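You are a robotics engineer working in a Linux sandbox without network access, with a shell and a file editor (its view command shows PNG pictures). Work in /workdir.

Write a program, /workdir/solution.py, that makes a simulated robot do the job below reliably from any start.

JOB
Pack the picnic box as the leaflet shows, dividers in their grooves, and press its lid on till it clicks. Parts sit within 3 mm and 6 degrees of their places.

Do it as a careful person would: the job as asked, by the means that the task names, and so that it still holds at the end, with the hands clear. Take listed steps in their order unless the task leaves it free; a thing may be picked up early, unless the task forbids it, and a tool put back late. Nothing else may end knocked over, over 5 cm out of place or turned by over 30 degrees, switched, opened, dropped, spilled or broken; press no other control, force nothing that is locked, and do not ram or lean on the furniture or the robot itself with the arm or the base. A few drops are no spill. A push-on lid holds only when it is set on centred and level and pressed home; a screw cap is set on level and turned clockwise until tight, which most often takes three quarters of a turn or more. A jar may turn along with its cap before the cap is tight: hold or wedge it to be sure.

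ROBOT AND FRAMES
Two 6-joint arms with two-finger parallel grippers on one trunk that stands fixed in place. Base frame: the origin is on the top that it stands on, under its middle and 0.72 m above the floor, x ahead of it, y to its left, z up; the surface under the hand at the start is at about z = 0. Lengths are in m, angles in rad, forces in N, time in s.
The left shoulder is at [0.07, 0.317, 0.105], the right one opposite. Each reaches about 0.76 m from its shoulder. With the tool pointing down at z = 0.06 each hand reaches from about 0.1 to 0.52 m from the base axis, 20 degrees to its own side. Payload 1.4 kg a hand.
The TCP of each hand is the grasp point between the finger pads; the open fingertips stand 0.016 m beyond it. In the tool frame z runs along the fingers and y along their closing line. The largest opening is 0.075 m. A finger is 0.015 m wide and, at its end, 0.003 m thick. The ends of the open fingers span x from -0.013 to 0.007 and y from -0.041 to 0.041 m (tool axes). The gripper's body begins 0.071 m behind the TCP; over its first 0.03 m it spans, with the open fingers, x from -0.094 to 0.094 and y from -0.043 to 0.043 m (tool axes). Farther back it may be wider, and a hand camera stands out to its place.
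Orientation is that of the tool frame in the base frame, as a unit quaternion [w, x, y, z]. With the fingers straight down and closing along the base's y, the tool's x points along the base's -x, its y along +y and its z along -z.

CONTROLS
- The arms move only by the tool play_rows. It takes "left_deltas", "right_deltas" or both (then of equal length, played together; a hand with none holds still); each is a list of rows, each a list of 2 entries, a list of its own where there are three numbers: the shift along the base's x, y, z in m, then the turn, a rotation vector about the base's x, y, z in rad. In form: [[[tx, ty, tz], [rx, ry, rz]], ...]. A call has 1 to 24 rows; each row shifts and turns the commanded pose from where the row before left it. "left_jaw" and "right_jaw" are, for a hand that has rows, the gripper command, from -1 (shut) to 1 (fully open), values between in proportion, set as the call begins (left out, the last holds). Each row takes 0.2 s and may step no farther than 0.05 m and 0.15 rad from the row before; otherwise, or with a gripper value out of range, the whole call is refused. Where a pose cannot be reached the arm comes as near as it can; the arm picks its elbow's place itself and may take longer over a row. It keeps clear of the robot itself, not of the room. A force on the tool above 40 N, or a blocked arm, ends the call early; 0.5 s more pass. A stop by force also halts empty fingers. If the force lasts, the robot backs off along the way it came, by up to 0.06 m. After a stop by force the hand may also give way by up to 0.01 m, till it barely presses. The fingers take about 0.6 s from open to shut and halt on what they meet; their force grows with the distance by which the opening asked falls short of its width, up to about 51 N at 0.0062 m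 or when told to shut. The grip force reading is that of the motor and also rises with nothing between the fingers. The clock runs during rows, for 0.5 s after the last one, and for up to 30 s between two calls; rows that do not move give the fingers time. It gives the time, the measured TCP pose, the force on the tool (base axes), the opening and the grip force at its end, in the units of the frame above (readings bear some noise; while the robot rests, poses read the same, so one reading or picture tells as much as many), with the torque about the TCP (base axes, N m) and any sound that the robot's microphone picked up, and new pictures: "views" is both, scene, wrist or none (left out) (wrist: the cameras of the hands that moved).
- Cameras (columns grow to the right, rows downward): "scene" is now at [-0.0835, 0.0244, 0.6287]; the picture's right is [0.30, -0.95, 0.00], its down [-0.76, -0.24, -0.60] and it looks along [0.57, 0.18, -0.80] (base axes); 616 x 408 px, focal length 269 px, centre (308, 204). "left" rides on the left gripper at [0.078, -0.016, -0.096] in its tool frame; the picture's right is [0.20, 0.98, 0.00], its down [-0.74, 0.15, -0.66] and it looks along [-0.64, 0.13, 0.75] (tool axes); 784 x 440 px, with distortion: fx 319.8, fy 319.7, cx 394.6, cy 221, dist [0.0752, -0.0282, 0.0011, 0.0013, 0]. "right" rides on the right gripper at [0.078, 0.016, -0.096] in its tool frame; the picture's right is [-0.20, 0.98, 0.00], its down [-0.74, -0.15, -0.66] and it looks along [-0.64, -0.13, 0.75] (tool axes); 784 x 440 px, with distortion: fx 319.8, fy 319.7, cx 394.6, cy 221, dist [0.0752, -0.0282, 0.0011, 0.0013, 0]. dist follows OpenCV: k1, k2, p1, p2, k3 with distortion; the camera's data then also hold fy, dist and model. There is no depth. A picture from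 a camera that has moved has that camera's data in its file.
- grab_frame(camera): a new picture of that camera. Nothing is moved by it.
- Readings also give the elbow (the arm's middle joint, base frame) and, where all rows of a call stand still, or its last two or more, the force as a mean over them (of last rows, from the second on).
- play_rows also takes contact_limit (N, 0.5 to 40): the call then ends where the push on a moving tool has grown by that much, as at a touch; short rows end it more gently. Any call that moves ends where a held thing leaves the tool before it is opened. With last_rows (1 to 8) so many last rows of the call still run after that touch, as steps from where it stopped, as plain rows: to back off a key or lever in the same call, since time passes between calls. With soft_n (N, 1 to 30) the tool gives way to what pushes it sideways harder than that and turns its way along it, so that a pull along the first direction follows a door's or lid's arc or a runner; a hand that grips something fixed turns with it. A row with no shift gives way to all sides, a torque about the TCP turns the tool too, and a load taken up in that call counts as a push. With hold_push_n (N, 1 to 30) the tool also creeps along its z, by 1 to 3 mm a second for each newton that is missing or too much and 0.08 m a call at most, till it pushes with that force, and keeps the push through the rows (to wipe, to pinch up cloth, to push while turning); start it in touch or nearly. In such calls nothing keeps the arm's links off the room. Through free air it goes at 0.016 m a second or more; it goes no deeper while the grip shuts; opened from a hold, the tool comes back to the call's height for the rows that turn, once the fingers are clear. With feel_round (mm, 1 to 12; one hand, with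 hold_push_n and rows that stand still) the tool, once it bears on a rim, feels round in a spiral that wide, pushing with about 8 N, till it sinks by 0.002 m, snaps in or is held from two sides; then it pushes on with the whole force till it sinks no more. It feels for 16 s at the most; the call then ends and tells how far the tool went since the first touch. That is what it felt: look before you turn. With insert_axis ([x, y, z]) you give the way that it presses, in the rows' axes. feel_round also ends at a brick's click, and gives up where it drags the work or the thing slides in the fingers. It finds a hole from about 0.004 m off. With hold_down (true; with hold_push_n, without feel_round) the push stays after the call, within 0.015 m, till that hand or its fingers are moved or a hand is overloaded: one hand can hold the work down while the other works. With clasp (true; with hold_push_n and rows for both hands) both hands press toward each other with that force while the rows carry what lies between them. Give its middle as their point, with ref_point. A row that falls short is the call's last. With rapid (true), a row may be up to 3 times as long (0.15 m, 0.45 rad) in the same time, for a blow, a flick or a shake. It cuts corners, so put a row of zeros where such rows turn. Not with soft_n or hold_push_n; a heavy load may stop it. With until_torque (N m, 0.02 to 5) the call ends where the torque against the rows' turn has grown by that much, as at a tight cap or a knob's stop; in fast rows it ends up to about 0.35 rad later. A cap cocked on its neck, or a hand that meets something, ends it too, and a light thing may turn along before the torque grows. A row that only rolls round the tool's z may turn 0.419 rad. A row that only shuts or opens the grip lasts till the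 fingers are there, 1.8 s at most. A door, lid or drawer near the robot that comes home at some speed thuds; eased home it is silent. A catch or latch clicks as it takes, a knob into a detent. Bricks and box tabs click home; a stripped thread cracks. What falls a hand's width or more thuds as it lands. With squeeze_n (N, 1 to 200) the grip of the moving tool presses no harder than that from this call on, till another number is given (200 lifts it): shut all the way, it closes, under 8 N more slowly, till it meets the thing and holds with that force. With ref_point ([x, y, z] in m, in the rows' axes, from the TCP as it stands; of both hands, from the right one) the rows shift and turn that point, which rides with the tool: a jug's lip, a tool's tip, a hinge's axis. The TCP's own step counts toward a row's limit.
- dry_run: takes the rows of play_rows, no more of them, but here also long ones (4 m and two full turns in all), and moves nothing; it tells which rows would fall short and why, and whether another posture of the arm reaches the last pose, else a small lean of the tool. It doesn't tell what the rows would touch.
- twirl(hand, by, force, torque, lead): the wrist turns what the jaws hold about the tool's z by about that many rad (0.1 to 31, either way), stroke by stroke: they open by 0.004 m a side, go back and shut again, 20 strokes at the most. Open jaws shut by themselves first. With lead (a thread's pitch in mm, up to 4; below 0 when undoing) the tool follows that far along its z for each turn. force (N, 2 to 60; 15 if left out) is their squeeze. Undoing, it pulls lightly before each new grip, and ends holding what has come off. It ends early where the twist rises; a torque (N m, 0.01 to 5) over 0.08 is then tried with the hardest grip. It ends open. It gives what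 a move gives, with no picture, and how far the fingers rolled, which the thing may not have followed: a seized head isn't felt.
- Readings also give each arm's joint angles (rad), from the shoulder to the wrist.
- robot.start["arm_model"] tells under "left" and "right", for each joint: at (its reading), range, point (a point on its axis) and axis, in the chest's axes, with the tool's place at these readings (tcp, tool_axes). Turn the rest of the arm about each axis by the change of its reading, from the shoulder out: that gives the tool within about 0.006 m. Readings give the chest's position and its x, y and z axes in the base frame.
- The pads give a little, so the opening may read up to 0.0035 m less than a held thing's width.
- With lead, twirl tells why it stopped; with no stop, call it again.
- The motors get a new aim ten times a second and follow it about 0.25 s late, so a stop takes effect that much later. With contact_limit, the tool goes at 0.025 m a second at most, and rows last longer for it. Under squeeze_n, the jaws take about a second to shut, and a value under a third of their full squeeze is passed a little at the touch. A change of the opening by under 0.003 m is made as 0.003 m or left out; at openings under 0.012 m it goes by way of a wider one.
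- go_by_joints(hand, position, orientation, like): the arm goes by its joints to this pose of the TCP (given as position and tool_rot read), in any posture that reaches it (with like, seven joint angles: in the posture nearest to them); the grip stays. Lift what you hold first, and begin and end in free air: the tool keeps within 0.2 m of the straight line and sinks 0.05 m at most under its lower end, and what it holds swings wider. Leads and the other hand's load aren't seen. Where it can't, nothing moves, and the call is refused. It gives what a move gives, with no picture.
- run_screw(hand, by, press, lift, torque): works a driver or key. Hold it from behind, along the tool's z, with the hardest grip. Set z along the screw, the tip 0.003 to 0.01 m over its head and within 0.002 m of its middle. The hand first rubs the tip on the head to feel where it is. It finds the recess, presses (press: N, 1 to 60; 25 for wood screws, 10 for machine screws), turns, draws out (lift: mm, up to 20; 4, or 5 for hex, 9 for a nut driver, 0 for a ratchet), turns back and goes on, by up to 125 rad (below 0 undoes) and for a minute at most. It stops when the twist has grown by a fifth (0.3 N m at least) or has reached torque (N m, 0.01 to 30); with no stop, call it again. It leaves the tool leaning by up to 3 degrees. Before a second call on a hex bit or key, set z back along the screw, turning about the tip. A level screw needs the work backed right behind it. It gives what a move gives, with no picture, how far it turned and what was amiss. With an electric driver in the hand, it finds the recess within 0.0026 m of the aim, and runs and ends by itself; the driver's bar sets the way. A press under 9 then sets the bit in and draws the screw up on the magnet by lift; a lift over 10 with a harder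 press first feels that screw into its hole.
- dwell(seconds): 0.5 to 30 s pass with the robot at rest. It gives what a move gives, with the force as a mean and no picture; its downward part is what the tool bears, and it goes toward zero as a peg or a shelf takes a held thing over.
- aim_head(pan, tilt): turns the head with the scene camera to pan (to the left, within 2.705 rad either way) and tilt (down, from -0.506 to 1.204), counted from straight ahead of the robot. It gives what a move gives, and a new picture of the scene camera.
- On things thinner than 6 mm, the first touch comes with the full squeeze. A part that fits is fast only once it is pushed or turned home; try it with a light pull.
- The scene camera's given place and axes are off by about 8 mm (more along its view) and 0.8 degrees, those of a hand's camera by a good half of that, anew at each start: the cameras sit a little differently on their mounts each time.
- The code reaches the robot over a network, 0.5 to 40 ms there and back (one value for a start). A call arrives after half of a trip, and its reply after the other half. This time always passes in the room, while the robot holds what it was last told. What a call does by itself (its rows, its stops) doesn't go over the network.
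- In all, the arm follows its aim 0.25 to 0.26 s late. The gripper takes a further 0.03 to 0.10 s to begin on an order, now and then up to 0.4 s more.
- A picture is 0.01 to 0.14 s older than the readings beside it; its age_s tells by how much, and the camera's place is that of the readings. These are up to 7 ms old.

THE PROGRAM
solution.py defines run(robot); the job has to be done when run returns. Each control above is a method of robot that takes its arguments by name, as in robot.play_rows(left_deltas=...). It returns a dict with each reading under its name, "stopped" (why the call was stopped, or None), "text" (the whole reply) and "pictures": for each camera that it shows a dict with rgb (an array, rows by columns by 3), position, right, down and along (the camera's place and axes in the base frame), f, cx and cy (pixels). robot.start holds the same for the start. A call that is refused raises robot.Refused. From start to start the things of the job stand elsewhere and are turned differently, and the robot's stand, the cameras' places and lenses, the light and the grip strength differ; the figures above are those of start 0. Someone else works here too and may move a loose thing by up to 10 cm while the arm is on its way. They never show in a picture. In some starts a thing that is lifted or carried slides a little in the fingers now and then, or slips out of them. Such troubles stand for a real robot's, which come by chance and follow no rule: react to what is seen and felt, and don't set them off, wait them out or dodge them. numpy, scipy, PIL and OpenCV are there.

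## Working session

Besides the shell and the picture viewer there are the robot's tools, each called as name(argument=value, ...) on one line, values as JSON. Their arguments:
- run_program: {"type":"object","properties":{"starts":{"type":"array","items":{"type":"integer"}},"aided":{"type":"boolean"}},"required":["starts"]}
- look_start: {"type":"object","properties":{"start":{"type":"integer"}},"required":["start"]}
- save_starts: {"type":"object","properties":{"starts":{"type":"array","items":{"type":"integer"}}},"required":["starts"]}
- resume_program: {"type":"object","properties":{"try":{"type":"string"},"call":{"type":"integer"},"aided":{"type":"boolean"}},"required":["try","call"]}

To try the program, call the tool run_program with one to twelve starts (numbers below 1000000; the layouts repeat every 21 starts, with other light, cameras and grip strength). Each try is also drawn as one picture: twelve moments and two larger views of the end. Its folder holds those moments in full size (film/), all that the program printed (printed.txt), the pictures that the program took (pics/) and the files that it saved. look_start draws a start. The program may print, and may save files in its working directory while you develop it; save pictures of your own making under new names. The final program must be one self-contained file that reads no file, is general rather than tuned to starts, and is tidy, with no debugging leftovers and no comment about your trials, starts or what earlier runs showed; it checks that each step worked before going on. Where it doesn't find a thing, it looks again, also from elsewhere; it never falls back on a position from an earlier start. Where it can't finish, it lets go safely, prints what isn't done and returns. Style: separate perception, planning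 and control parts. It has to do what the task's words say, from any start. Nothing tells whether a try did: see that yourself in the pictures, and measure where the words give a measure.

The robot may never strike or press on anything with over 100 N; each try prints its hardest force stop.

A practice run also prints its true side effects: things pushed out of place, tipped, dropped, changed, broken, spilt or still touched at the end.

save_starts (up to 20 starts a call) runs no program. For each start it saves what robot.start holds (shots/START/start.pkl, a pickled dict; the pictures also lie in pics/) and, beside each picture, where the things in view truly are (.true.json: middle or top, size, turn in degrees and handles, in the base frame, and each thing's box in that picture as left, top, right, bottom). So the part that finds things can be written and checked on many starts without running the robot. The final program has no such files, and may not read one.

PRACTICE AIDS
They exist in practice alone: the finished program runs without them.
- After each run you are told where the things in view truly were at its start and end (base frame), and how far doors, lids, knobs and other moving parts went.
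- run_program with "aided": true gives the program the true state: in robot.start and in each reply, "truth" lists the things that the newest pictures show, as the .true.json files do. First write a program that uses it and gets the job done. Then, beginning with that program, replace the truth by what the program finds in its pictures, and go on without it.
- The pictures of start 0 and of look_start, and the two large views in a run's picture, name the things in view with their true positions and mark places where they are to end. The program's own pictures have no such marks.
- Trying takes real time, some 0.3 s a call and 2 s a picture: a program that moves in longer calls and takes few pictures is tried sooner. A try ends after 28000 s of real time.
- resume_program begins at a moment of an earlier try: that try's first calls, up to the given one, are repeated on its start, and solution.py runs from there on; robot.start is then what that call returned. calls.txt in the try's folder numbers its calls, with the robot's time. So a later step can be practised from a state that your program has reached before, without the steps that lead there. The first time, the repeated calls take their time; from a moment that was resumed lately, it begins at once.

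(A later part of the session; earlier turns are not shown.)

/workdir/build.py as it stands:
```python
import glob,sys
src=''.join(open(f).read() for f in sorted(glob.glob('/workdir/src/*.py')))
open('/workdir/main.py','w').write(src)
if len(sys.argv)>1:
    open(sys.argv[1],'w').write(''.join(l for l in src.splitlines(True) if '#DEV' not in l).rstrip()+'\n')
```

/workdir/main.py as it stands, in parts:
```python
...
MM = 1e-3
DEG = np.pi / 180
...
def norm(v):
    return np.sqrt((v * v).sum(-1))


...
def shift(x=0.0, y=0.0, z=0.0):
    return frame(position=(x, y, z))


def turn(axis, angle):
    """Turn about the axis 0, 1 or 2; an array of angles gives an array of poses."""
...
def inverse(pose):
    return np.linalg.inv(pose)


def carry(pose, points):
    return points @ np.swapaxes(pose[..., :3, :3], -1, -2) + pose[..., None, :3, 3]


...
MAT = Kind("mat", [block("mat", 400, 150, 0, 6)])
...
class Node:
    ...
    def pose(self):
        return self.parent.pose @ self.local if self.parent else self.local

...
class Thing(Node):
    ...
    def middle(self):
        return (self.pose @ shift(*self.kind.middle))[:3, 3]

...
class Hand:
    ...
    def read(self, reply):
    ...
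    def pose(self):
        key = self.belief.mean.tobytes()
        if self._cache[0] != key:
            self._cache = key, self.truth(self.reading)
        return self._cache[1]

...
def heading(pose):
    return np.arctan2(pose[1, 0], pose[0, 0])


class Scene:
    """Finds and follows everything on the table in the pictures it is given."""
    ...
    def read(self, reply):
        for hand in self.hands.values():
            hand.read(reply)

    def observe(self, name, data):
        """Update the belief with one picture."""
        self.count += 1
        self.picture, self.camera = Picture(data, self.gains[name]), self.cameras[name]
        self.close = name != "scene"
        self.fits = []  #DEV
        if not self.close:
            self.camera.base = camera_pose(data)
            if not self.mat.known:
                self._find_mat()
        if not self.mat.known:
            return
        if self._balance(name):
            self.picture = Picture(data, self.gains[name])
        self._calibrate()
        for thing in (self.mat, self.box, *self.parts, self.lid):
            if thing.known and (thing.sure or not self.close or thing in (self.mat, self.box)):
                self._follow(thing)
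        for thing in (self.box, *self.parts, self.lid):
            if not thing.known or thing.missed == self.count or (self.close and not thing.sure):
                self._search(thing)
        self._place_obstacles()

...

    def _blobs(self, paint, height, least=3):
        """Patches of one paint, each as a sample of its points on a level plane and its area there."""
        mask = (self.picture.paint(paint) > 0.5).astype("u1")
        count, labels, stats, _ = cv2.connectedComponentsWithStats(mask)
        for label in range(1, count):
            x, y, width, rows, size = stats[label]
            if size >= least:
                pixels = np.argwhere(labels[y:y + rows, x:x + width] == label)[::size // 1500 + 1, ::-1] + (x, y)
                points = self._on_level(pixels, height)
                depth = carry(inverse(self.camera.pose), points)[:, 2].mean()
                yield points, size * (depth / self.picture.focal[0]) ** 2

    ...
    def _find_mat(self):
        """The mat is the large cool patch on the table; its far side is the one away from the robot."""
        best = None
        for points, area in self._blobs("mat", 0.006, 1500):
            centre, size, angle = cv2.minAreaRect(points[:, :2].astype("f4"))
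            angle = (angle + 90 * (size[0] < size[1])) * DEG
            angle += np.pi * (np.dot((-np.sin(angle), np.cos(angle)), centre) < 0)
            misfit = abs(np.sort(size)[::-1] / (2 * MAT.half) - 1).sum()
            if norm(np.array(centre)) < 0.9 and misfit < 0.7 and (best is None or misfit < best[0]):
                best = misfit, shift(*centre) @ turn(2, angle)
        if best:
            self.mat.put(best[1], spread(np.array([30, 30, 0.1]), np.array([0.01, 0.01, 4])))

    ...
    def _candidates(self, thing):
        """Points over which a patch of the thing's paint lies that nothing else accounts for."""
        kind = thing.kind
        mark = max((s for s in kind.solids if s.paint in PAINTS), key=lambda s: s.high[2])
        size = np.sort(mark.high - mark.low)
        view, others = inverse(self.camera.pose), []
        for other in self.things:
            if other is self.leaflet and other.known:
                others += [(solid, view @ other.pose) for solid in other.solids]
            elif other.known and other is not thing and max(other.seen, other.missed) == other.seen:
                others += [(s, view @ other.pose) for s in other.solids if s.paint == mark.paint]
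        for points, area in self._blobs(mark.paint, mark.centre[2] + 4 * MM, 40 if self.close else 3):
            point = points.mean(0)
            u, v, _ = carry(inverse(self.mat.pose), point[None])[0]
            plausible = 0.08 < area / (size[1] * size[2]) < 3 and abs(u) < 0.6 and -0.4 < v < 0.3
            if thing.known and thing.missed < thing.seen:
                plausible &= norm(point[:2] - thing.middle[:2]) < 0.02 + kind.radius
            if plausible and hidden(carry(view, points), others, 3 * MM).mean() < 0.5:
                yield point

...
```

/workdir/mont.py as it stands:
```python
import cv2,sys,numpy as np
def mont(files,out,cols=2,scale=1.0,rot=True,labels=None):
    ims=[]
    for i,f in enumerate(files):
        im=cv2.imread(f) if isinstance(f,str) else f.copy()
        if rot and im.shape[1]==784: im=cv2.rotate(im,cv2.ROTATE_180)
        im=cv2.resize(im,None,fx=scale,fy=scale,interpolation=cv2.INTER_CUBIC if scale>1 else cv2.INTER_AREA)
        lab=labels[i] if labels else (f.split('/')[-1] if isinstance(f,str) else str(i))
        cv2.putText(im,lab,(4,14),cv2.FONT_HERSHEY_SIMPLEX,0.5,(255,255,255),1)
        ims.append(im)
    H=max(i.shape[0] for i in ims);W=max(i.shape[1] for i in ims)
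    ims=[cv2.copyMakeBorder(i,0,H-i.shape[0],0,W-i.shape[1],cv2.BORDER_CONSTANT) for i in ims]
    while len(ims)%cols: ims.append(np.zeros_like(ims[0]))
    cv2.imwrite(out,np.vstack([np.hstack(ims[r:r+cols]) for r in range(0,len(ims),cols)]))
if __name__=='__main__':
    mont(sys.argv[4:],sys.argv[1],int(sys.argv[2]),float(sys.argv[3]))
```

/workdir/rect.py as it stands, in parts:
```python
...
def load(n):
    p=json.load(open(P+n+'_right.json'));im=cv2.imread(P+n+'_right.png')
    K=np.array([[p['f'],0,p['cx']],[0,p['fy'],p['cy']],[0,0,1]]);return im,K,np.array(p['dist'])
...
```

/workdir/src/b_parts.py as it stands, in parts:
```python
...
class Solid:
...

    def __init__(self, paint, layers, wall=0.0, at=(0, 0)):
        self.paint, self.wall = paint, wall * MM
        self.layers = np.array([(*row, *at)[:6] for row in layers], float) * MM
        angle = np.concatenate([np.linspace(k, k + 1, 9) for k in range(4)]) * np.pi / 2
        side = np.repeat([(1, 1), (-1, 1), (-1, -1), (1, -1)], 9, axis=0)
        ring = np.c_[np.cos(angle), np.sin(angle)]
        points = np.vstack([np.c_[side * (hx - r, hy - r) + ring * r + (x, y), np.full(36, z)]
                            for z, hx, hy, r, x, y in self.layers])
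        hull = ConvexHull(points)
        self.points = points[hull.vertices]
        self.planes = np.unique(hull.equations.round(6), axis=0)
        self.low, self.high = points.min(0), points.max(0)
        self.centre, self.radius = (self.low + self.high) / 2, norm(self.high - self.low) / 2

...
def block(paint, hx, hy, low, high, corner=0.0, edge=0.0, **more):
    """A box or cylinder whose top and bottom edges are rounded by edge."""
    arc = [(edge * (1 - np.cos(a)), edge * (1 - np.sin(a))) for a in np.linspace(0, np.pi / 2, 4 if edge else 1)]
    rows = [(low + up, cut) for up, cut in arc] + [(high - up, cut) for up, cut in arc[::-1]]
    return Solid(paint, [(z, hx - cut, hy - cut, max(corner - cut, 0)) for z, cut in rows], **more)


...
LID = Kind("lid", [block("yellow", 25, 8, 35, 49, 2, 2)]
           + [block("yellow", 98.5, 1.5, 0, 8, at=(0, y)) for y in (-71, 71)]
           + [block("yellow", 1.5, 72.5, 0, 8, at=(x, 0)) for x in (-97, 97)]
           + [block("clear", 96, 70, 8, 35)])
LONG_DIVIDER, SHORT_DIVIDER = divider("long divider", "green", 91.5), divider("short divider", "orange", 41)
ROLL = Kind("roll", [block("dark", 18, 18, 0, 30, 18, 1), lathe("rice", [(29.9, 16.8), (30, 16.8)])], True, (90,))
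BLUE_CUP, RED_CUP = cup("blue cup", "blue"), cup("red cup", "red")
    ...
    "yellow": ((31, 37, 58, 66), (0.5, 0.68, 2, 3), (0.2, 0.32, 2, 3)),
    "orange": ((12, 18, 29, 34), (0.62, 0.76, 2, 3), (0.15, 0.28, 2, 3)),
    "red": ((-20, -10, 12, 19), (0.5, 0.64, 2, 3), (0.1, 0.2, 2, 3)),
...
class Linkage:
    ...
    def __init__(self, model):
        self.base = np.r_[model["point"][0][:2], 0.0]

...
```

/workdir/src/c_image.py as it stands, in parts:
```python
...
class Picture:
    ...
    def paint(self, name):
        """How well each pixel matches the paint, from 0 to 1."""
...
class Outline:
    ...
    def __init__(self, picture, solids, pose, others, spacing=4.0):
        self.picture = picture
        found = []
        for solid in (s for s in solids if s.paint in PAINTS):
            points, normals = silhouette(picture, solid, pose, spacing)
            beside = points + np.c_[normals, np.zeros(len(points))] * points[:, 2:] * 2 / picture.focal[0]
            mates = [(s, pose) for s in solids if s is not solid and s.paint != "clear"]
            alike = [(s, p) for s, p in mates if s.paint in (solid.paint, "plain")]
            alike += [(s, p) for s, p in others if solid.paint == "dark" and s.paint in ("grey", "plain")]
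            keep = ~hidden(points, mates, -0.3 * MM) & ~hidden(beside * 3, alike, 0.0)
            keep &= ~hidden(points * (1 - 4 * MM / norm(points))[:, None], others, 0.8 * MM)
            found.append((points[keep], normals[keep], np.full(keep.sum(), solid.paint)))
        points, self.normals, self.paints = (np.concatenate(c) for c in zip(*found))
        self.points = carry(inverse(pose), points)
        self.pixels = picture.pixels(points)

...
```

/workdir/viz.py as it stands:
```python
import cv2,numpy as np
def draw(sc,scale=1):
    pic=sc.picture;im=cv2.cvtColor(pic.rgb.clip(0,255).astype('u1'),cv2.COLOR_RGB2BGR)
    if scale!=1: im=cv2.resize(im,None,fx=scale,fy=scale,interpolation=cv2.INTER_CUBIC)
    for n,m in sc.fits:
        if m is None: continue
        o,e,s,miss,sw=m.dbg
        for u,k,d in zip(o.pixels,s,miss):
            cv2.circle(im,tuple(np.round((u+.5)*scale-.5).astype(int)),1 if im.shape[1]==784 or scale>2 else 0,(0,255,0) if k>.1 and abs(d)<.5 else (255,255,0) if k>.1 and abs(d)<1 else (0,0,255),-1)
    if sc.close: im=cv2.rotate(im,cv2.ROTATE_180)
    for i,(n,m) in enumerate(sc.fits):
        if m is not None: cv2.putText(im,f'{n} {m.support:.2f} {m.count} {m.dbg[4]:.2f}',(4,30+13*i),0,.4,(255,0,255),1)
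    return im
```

View /workdir/v/a.png

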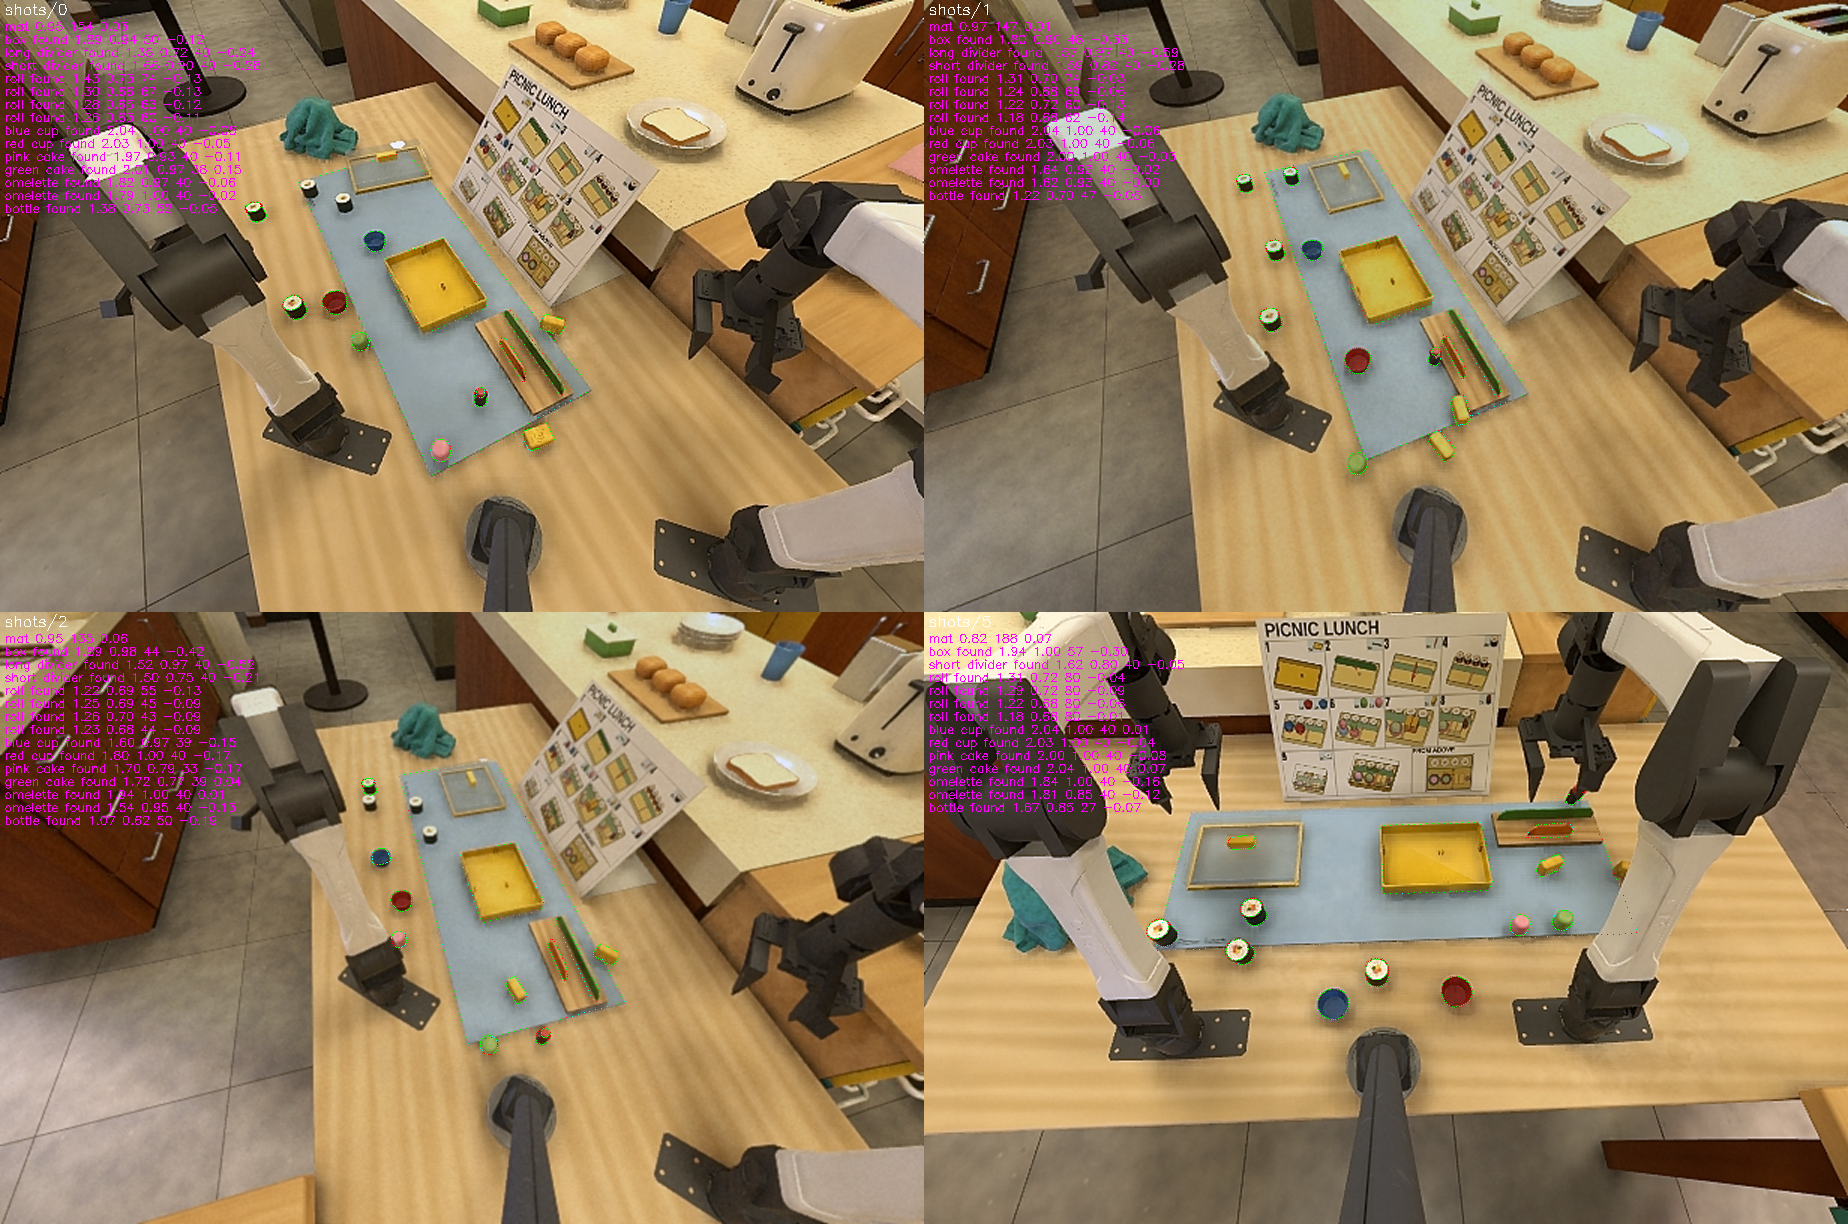

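```bash
cd /workdir && python3 - <<'E'
def sub(f,a,b,n=1):
    s=open('src/'+f).read();assert s.count(a)>=1,(f,a);open('src/'+f,'w').write(s.replace(a,b))
sub('d_scene.py',"others += [(s, view @ other.pose) for s in other.solids if s.paint == mark.paint]","""if any(s.paint == mark.paint for s in other.solids):
                    others += [(s, view @ other.pose) for s in other.solids if s.paint != "clear"]""")
sub('d_scene.py',"for thing in (self.box, *self.parts, self.lid):\n            if not","for thing in (self.box, self.lid, *self.parts):\n            if not")
sub('b_parts.py','def __init__(self, paint, layers, wall=0.0, at=(0, 0)):\n        self.paint, self.wall = paint, wall * MM','def __init__(self, paint, layers, wall=0.0, at=(0, 0), capped=False):\n        self.paint, self.wall, self.capped = paint, wall * MM, capped')
sub('b_parts.py','block("dark", 18, 18, 0, 30, 18, 1)','block("dark", 18, 18, 0, 30, 18, 1, capped=True)')
sub('c_image.py',"            found.append(","""            if solid.capped:
                keep &= carry(inverse(pose), points)[:, 2] < solid.high[2] - 1.5 * MM
            found.append(""")
sub('b_parts.py','block("yellow", 98.5','block("rim", 98.5');sub('b_parts.py','block("yellow", 1.5','block("rim", 1.5')
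sub('b_parts.py','    "orange":','    "rim": ((25, 33, 60, 75), (0.12, 0.5, 2, 3), (0.2, 0.32, 2, 3)),\n    "orange":')
E
cat > sub.py <<'E'
def sub(f,a,b):
    import glob
    f=glob.glob('/workdir/src/'+f+'*')[0];s=open(f).read();assert s.count(a)==1,(f,s.count(a),a);open(f,'w').write(s.replace(a,b))
def cut(f,a,b,new):
    import glob
    f=glob.glob('/workdir/src/'+f+'*')[0];s=open(f).read();assert s.count(a)==1,(f,s.count(a),a);i=s.index(a);j=s.index(b,i+1) if b else len(s);open(f,'w').write(s[:i]+new+s[j:])
E
cat > t_log.py <<'E'
from main import *
import pickle,glob,time,json,sys
from mont import mont
from viz import draw
np.set_printoptions(linewidth=200,suppress=True,precision=1)
log=pickle.load(open(sys.argv[1]+'/log.pkl','rb'));show=[int(a) for a in sys.argv[2:]]
sc=Scene(log[0]);ims=[];lab=[]
for i,r in enumerate(log):
    if 'left_position' in r: sc.read(r)
    for n in sorted(r['pictures'],key=lambda n:n!='scene'):
        t=time.time();sc.observe(n,r['pictures'][n])
        print(i,n,f'{time.time()-t:.1f}s',' | '.join(f'{k} {m.support:.2f}/{m.count}/{m.dbg[4]:.1f}' for k,m in sc.fits if m)[:170])
        if i in show: ims.append(draw(sc));lab.append(str(i))
M=inverse(sc.mat.pose)
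print('mat',sc.mat.pose[:3,3]*1e3,heading(sc.mat.pose)/DEG)
for t in sc.things[1:]:
    if t.known: P=M@t.pose;print(t.kind.name,t.sure,carry(M,t.middle[None])[0]*1e3,'yaw %.1f tilt %.1f'%(heading(P)/DEG,np.arccos(P[2,2])/DEG))
if ims: mont(ims,'v/a.png',2,1,labels=lab,rot=False)
pickle.dump(sc,open('v/sc.pkl','wb'))
E
python3 build.py && python3 t_log.py runs/006_start26 24 28 30 33 35 36 38 40; python3 - <<'E'
import json,numpy as np
for th in json.load(open('/workdir/shots/26/pics/000_scene.true.json'))['things']:
    if 'size' in th: c=np.array(th['centre'])*1e3-(350,-30,0);print(th['name'],[round(-c[1]),round(c[0]),round(c[2])],th['yaw']+90,th['tilt'],end='; ')
E
```

```text
0 scene 0.0s 
0 right 0.0s 
0 left 0.0s 
1 right 0.0s 
2 right 0.0s 
3 right 0.0s 
4 right 0.0s 
5 right 0.0s 
6 right 0.0s 
7 right 0.0s 
9 right 0.0s 
10 right 0.0s 
11 left 0.0s 
12 right 0.0s 
13 left 0.0s 
14 right 0.0s 
15 left 0.0s 
16 right 0.0s 
17 left 0.0s 
18 right 0.0s 
19 right 0.0s 
20 left 0.0s 
21 right 0.0s 
24 right 0.0s 
25 right 0.0s 
26 right 0.0s 
27 right 0.0s 
28 right 0.0s 
29 right 0.0s 
30 right 0.0s 
31 right 0.0s 
32 right 0.0s 
33 right 0.0s 
35 right 0.0s 
36 left 0.0s 
37 left 0.0s 
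38 left 0.0s 
39 left 0.0s 
40 left 0.0s 
41 left 0.0s 
seaweed rice roll [-385, -129, 21] 118.0 0; long divider [295, 95, 26] 0.0 0; short divider [295, 55, 26] 0.0 0; sauce bottle [364, 148, 26] -26.0 0; seaweed rice roll [-254, -166, 18] 170.0 12; seaweed rice roll [-240, -95, 21] 0.0 0; seaweed rice roll [-36, -209, 15] -66.0 0; fluted cup [-103, -258, 11] 265.0 0; rice cake [202, -136, 22] 80.0 0; fluted cup [84, -245, 11] -45.0 0; rice cake [274, -131, 22] 50.0 0; omelette slice [279, -19, 21] 111.0 0; omelette slice [415, -35, 18] 252.0 10; snap lid [-270, 35, 31] 0.0 0; picnic box [72, 10, 19] 0.0 0; picnic lunch kit board [0, 0, 9] 0.0 0; Traceback (most recent call last):
  File "/workdir/t_log.py", line 14, in <module>
    M=inverse(sc.mat.pose)
              ^^^^^^^^^^^
  File "/workdir/main.py", line 555, in pose
    return self.parent.pose @ self.local if self.parent else self.local
                                                             ^^^^^^^^^^
  File "/workdir/main.py", line 551, in local
    return self.base @ twisted(self.belief.mean[self.slot])
           ~~~~~~~~~~^~~~~~~~~~~~~~~~~~~~~~~~~~~~~~~~~~~~~~
ValueError: matmul: Input operand 0 does not have enough dimensions (has 0, gufunc core with signature (n?,k),(k,m?)->(n?,m?) requires 1)
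```

View /workdir/v/a.png

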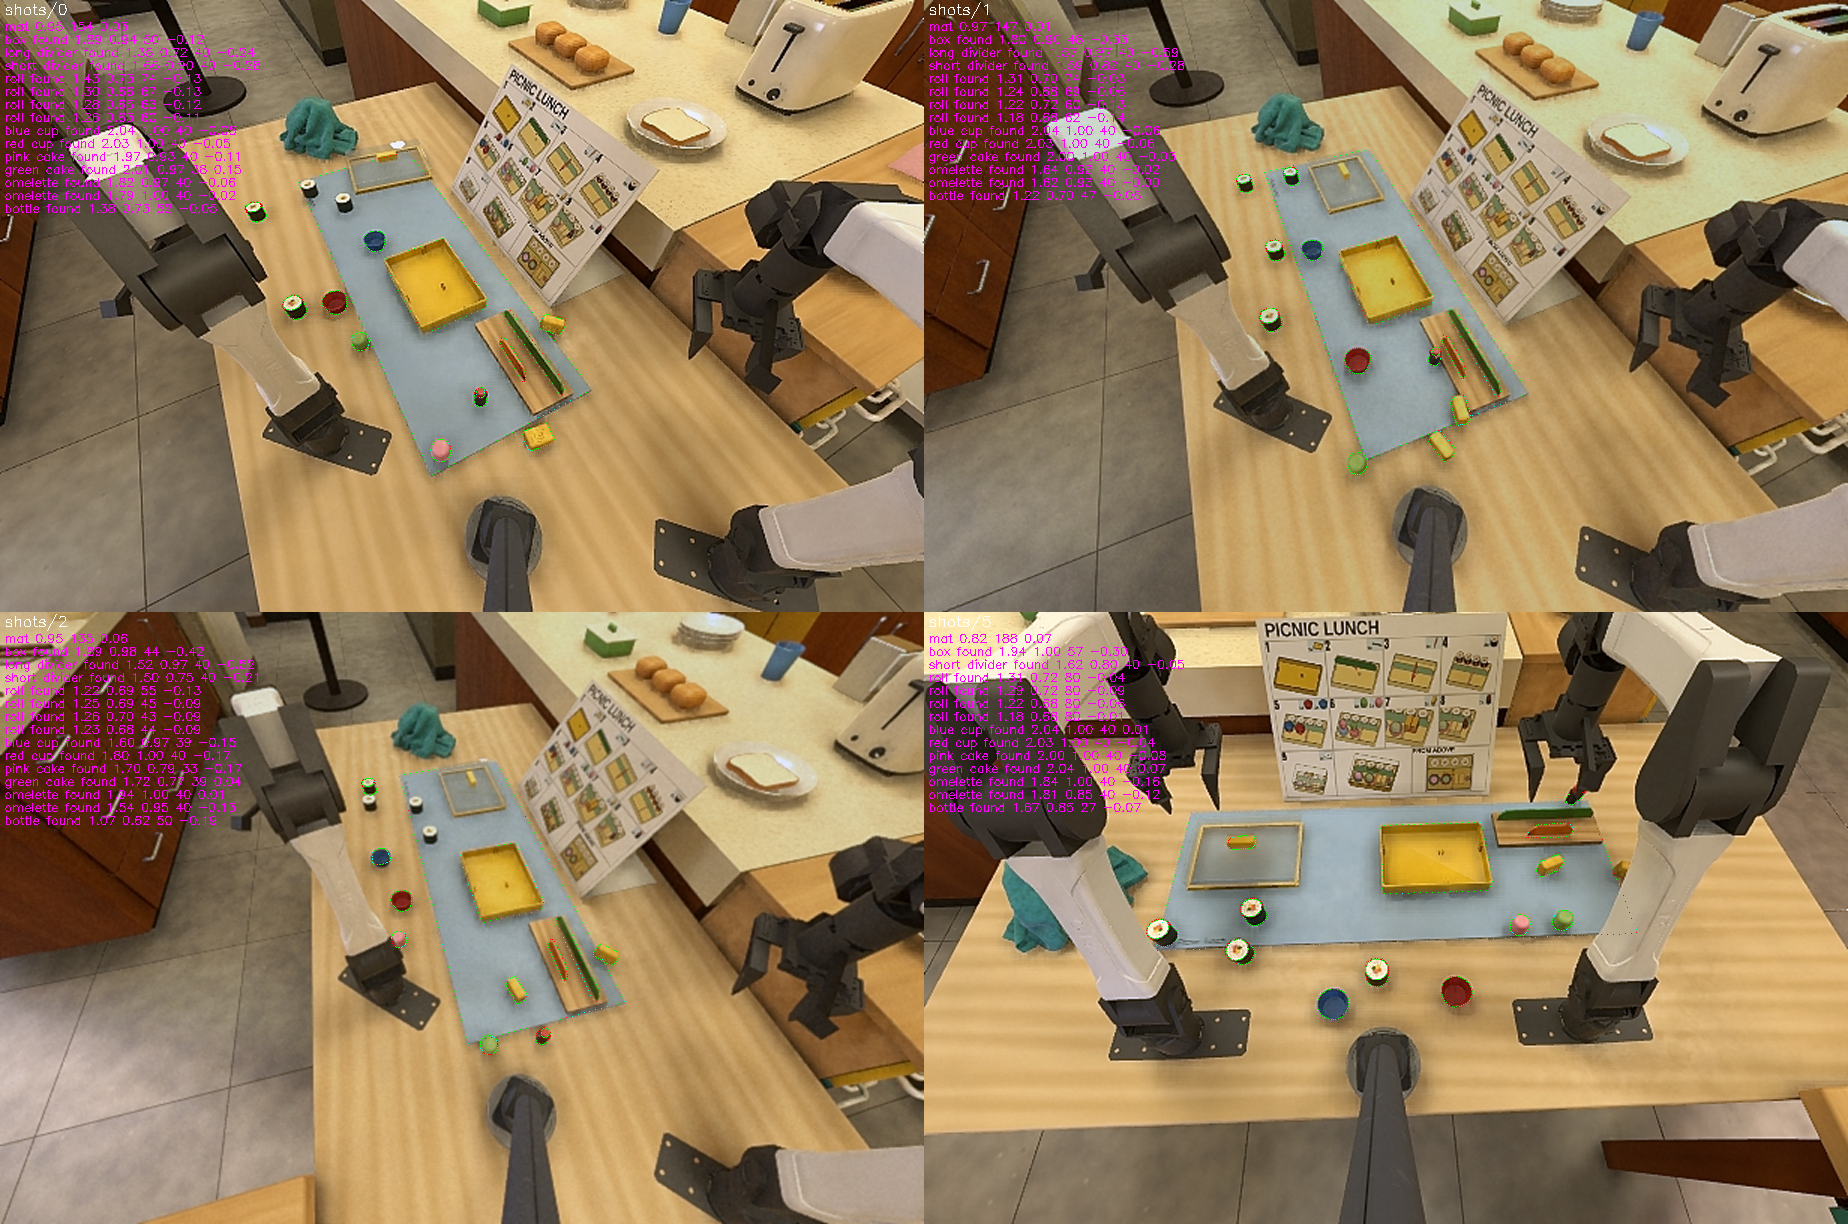

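```bash
cd /workdir && python3 - <<'E'
from sub import *
sub('d','''def _blobs(self, paint, height, least=3):
        """Patches of one paint, each as a sample of its points on a level plane and its area there."""
        mask = (self.picture.paint(paint) > 0.5).astype("u1")
        count, labels, stats, _ = cv2.connectedComponentsWithStats(mask)''','''def _blobs(self, mask, height, least):
        """The patches of a mask, each as a sample of its points on a level plane and its area there."""
        count, labels, stats, _ = cv2.connectedComponentsWithStats(mask.astype("u1"))''')
sub('d','''        for points, area in self._blobs(mark.paint, mark.centre[2] + 4 * MM, 40 if self.close else 3):''','''        mask = self.picture.paint(mark.paint) > 0.5
        for points, area in self._blobs(mask, mark.centre[2] + 4 * MM, 40 if self.close else 3):''')
cut('d','        best = None\n        for points, area in self._blobs("mat"','        if best:\n','''        best, (_, saturation, value) = None, self.picture.hsv
        for warmest in (-0.03, 0.05, 0.1, 0.15, 0.2, 0.26):
            mask = ((saturation < warmest) & (value > 0.25)).astype("u1")
            for points, area in self._blobs(cv2.morphologyEx(mask, cv2.MORPH_OPEN, np.ones((3, 3))), 0.006, 1500):
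                centre, size, angle = cv2.minAreaRect(points[:, :2].astype("f4"))
                angle = (angle + 90 * (size[0] < size[1])) * DEG
                angle += np.pi * (np.dot((-np.sin(angle), np.cos(angle)), centre) < 0)
                misfit = abs(np.sort(size)[::-1] / (2 * MAT.half) - 1).sum()
                if norm(np.array(centre)) < 0.9 and misfit < 0.5 and (best is None or misfit < best[0]):
                    best = misfit, shift(*centre) @ turn(2, angle)
''')
E
python3 build.py && python3 t_log.py runs/006_start26 24 28 30 33 35 36 38 40 | tail -38
```

```text
17 left 0.2s mat 1.00/182/-0.0 | box 0.99/120/-0.1 | roll 0.99/70/-0.0 | lid 0.83/108/-0.0
18 right 0.2s fingers 0.94/153/0.0 | mat 0.89/152/0.0 | box 0.80/76/-0.1 | lid 0.56/225/-0.1
19 right 0.1s fingers 0.92/153/0.0 | mat 0.87/152/0.0 | box 0.82/76/-0.1 | lid 0.60/225/-0.1
20 left 0.3s mat 1.00/173/0.1 | box 0.93/142/-0.1 | long divider 0.33/24/-0.1 | roll 0.95/74/0.0
21 right 0.1s fingers 0.89/153/0.0 | mat 0.92/151/-0.0 | box 0.84/76/-0.0 | lid 0.57/226/0.0
24 right 0.2s fingers 0.96/153/0.0 | mat 0.65/74/-0.0 | box 0.72/75/-0.3 | long divider 0.46/52/-0.1 | short divider 0.61/51/-0.0 | omelette 0.55/60/-0.1
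25 right 0.4s fingers 0.97/153/-0.0 | mat 0.91/46/0.1 | box 0.92/83/-0.3 | long divider 0.62/93/-0.0 | short divider 0.56/108/-0.0 | omelette 0.68/66/-0.1 | pink cake found 1.48 0.79/2
26 right 0.3s fingers 0.95/153/0.0 | mat 0.86/132/-0.0 | box 0.73/26/0.0 | long divider 0.59/104/0.1 | short divider 0.53/72/0.1 | omelette 0.97/68/-0.2
27 right 0.3s fingers 0.95/152/0.0 | mat 0.77/143/-0.0 | long divider 0.54/78/-0.0 | short divider 0.59/39/0.0
28 right 0.3s fingers 0.95/152/0.0 | mat 0.85/198/-0.0 | box 0.99/75/-0.0 | short divider 0.16/31/0.0 | pink cake 0.76/62/-0.0 | omelette 0.94/47/-0.3 | short divider found 1.77 0.92/2
29 right 0.3s fingers 0.95/152/0.0 | mat 0.64/163/-0.2 | box 0.90/122/-0.4 | long divider 0.69/59/-0.2 | short divider 0.29/41/-0.1 | pink cake 0.61/66/-0.0 | green cake 0.59/87/0.1 | 
30 right 0.3s fingers 0.97/152/0.0 | mat 0.81/157/-0.0 | box 0.83/60/-0.0 | long divider 0.91/139/-1.0 | short divider 0.55/85/-0.1 | bottle found 1.70 0.92/74/0.2
31 right 0.2s fingers 0.95/152/-0.0 | mat 0.99/120/0.1 | box 0.98/65/0.0 | long divider 0.83/115/-0.2 | short divider 0.92/78/0.1 | pink cake 0.71/34/0.0 | omelette 0.71/65/-0.2
32 right 0.2s fingers 0.96/152/0.0 | mat 0.82/137/0.0 | long divider 0.50/134/0.2 | short divider 0.86/79/-0.3 | green cake 0.45/22/-0.0 | omelette 0.62/71/-0.4
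33 right 0.1s fingers 0.95/152/0.0 | mat 0.78/64/0.0 | long divider 0.69/39/-0.1 | bottle 0.70/89/0.2
35 right 0.3s fingers 0.96/152/0.0 | mat 0.86/140/-0.1 | box 0.94/77/0.2 | long divider 0.44/50/-0.3 | roll 0.98/45/0.1 | pink cake 0.55/62/0.0 | blue cup found 1.43 0.72/68/0.1 | red 
36 left 0.2s fingers 0.96/154/-0.0 | mat 1.00/174/-0.1 | lid 0.71/410/-0.3
37 left 0.2s fingers 0.97/154/0.0 | mat 0.97/148/-0.2 | roll 0.90/93/0.0 | lid 0.67/359/0.0
38 left 0.2s fingers 0.93/154/0.0 | mat 0.95/173/0.1 | box 0.83/109/0.0 | lid 0.48/399/-0.4
39 left 0.1s fingers 0.95/154/0.0 | mat 0.99/164/-0.0 | lid 0.56/331/-0.4
40 left 0.3s fingers 0.97/154/0.0 | mat 0.74/131/-0.1 | box 0.84/37/-0.0 | roll 1.00/88/-0.0 | lid 0.49/134/0.3 | roll found 1.64 0.89/104/0.0
41 left 0.3s fingers 0.97/154/0.1 | mat 0.85/113/-0.0 | roll 1.00/108/0.0 | roll 0.98/91/-0.1 | blue cup 0.70/66/0.0 | red cup 0.85/34/0.0 | lid 0.56/261/0.3
mat [351.9 -26.7   0. ] -89.33702185327276
box True [71.9 10.1 19.4] yaw 180.0 tilt 0.1
long divider True [295.7  98.2  25.2] yaw -180.0 tilt 7.3
short divider True [295.9  54.9  25.8] yaw 180.0 tilt 1.2
roll True [-241.   -95.3   20.7] yaw 93.1 tilt 0.3
roll True [-386.1 -129.6   21.5] yaw 90.8 tilt 0.6
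roll False [-255.7 -166.9   15.2] yaw 89.1 tilt 13.2
roll True [ -36.6 -210.    15.1] yaw 87.3 tilt 0.4
blue cup True [-103.4 -259.8   10.8] yaw 90.2 tilt 0.9
red cup True [  84.1 -247.2   11.4] yaw 85.7 tilt 2.1
pink cake True [ 202.3 -136.4   22.5] yaw 88.5 tilt 3.8
green cake True [ 274.8 -131.9   22.3] yaw 93.0 tilt 8.6
omelette True [280.1 -18.7  20.1] yaw 111.5 tilt 3.1
omelette False [132.  220.7  14.5] yaw 90.3 tilt 0.2
bottle True [364.9 148.2  25.8] yaw 92.6 tilt 4.3
lid True [-272.7   35.    31.6] yaw 179.6 tilt 0.8
```

View /workdir/v/a.png

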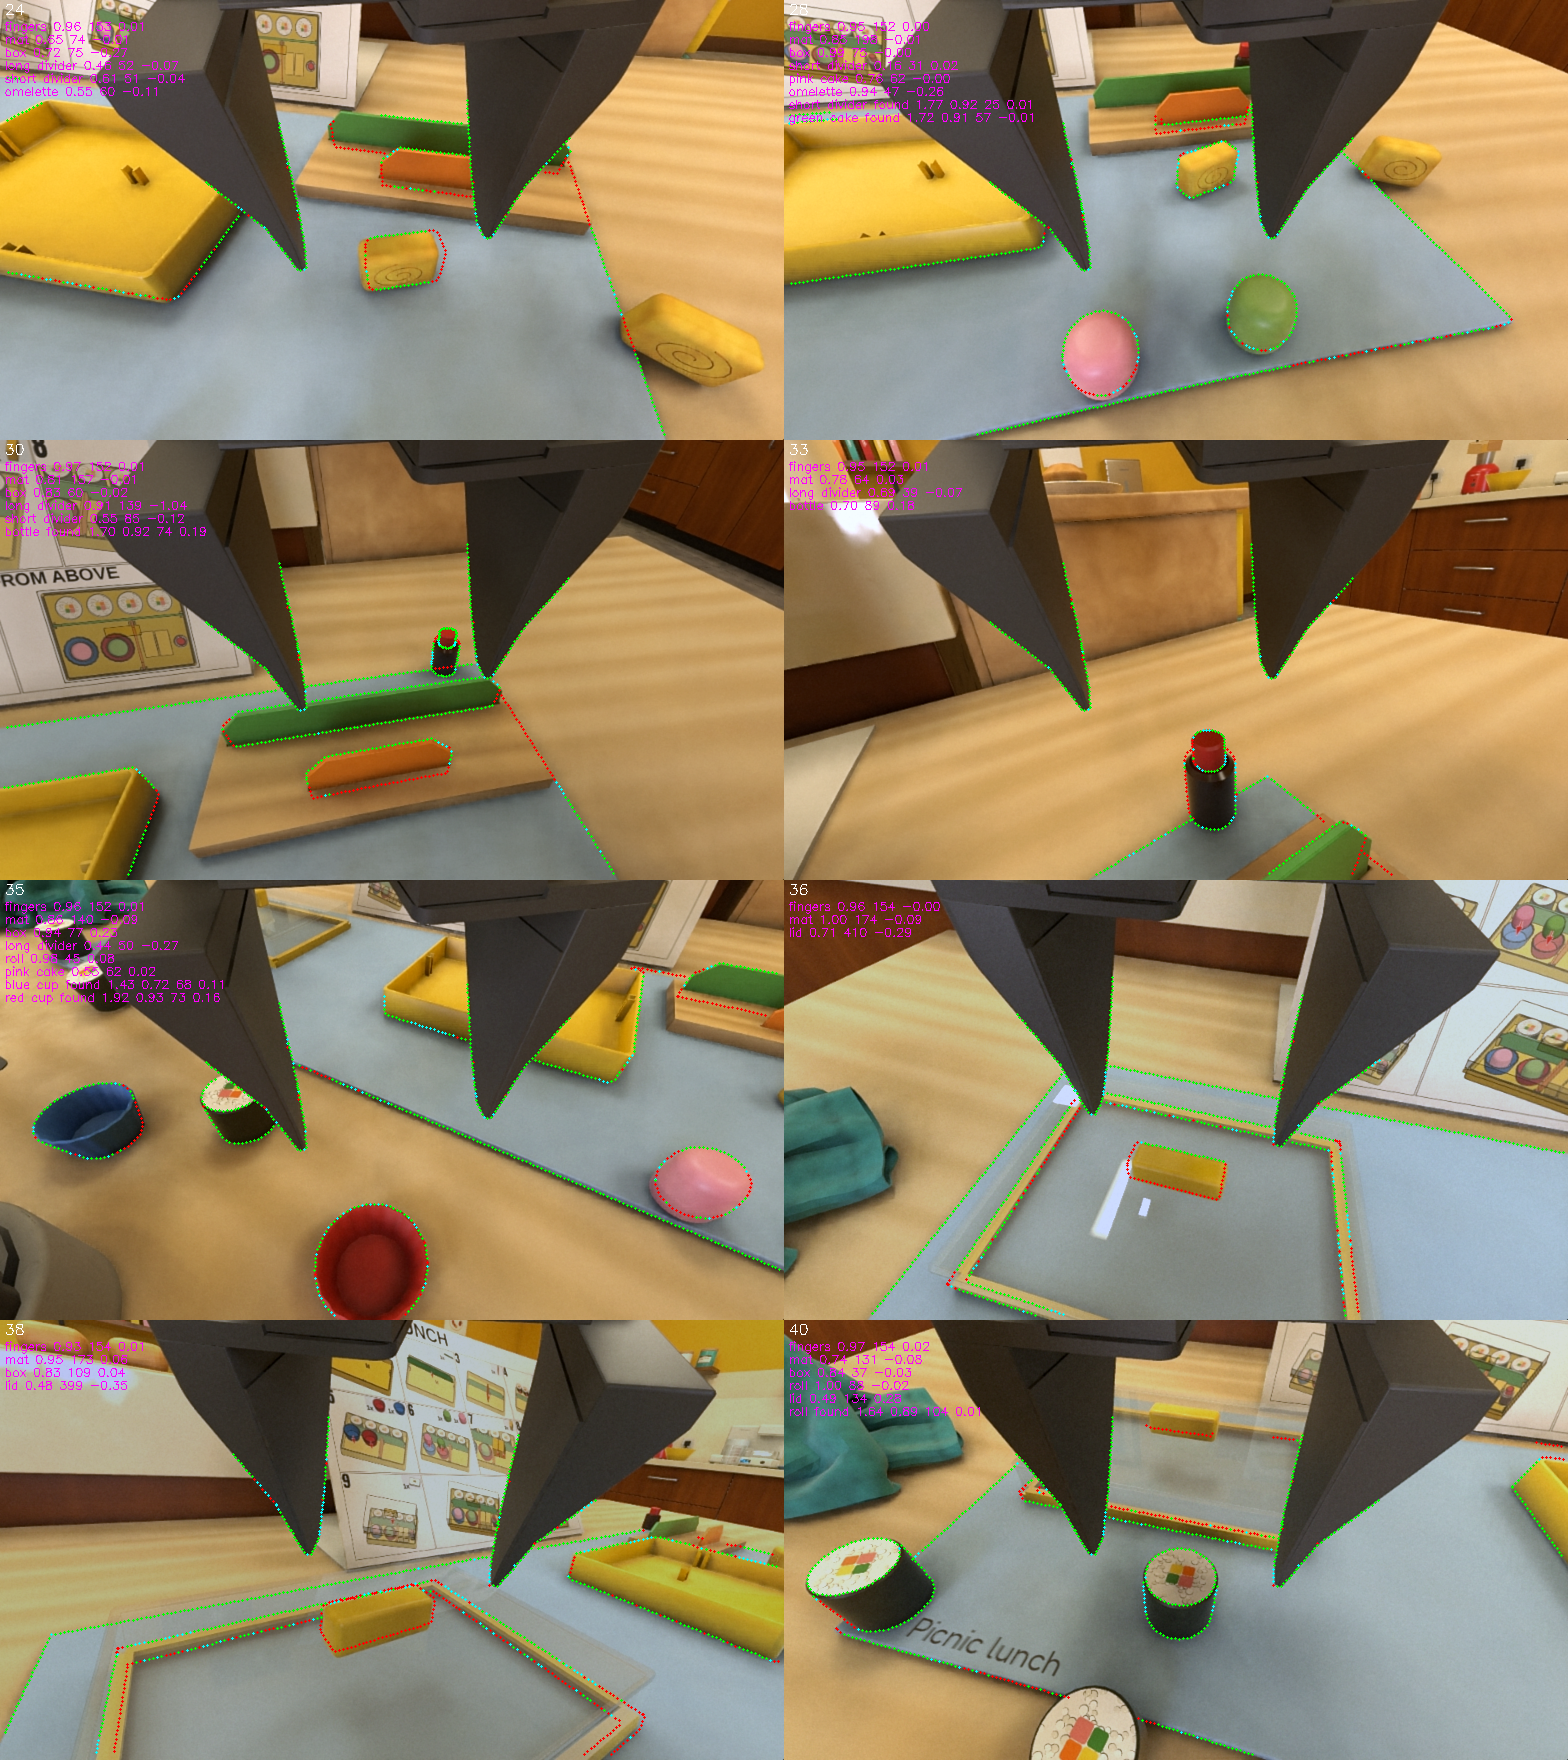

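```bash
cd /workdir
cat > zoom.py <<'E'
import pickle,cv2,numpy as np,sys
from mont import mont
def crop(log,i,x,y,w,h,s):
    p=next(iter(log[i]['pictures'].values()));im=cv2.rotate(cv2.cvtColor(p['rgb'],cv2.COLOR_RGB2BGR),cv2.ROTATE_180)
    im=cv2.copyMakeBorder(im,200,200,200,200,0)[y+200-h//2:y+200+h//2,x+200-w//2:x+200+w//2]
    return cv2.resize(im,None,fx=s,fy=s,interpolation=cv2.INTER_CUBIC)
if __name__=='__main__':
    log=pickle.load(open('runs/006_start26/log.pkl','rb'))
    mont([crop(log,*a,120,110,3.4) for a in[(35,700,305),(28,317,355),(33,427,340),(26,415,335),(24,190,280),(30,240,285),(35,88,240),(24,690,340),(38,385,300),(38,610,390),(36,190,395),(40,260,175)]],'v/a.png',4,1,labels=['']*12)
E
python3 zoom.py
```

```text
(no output)
```

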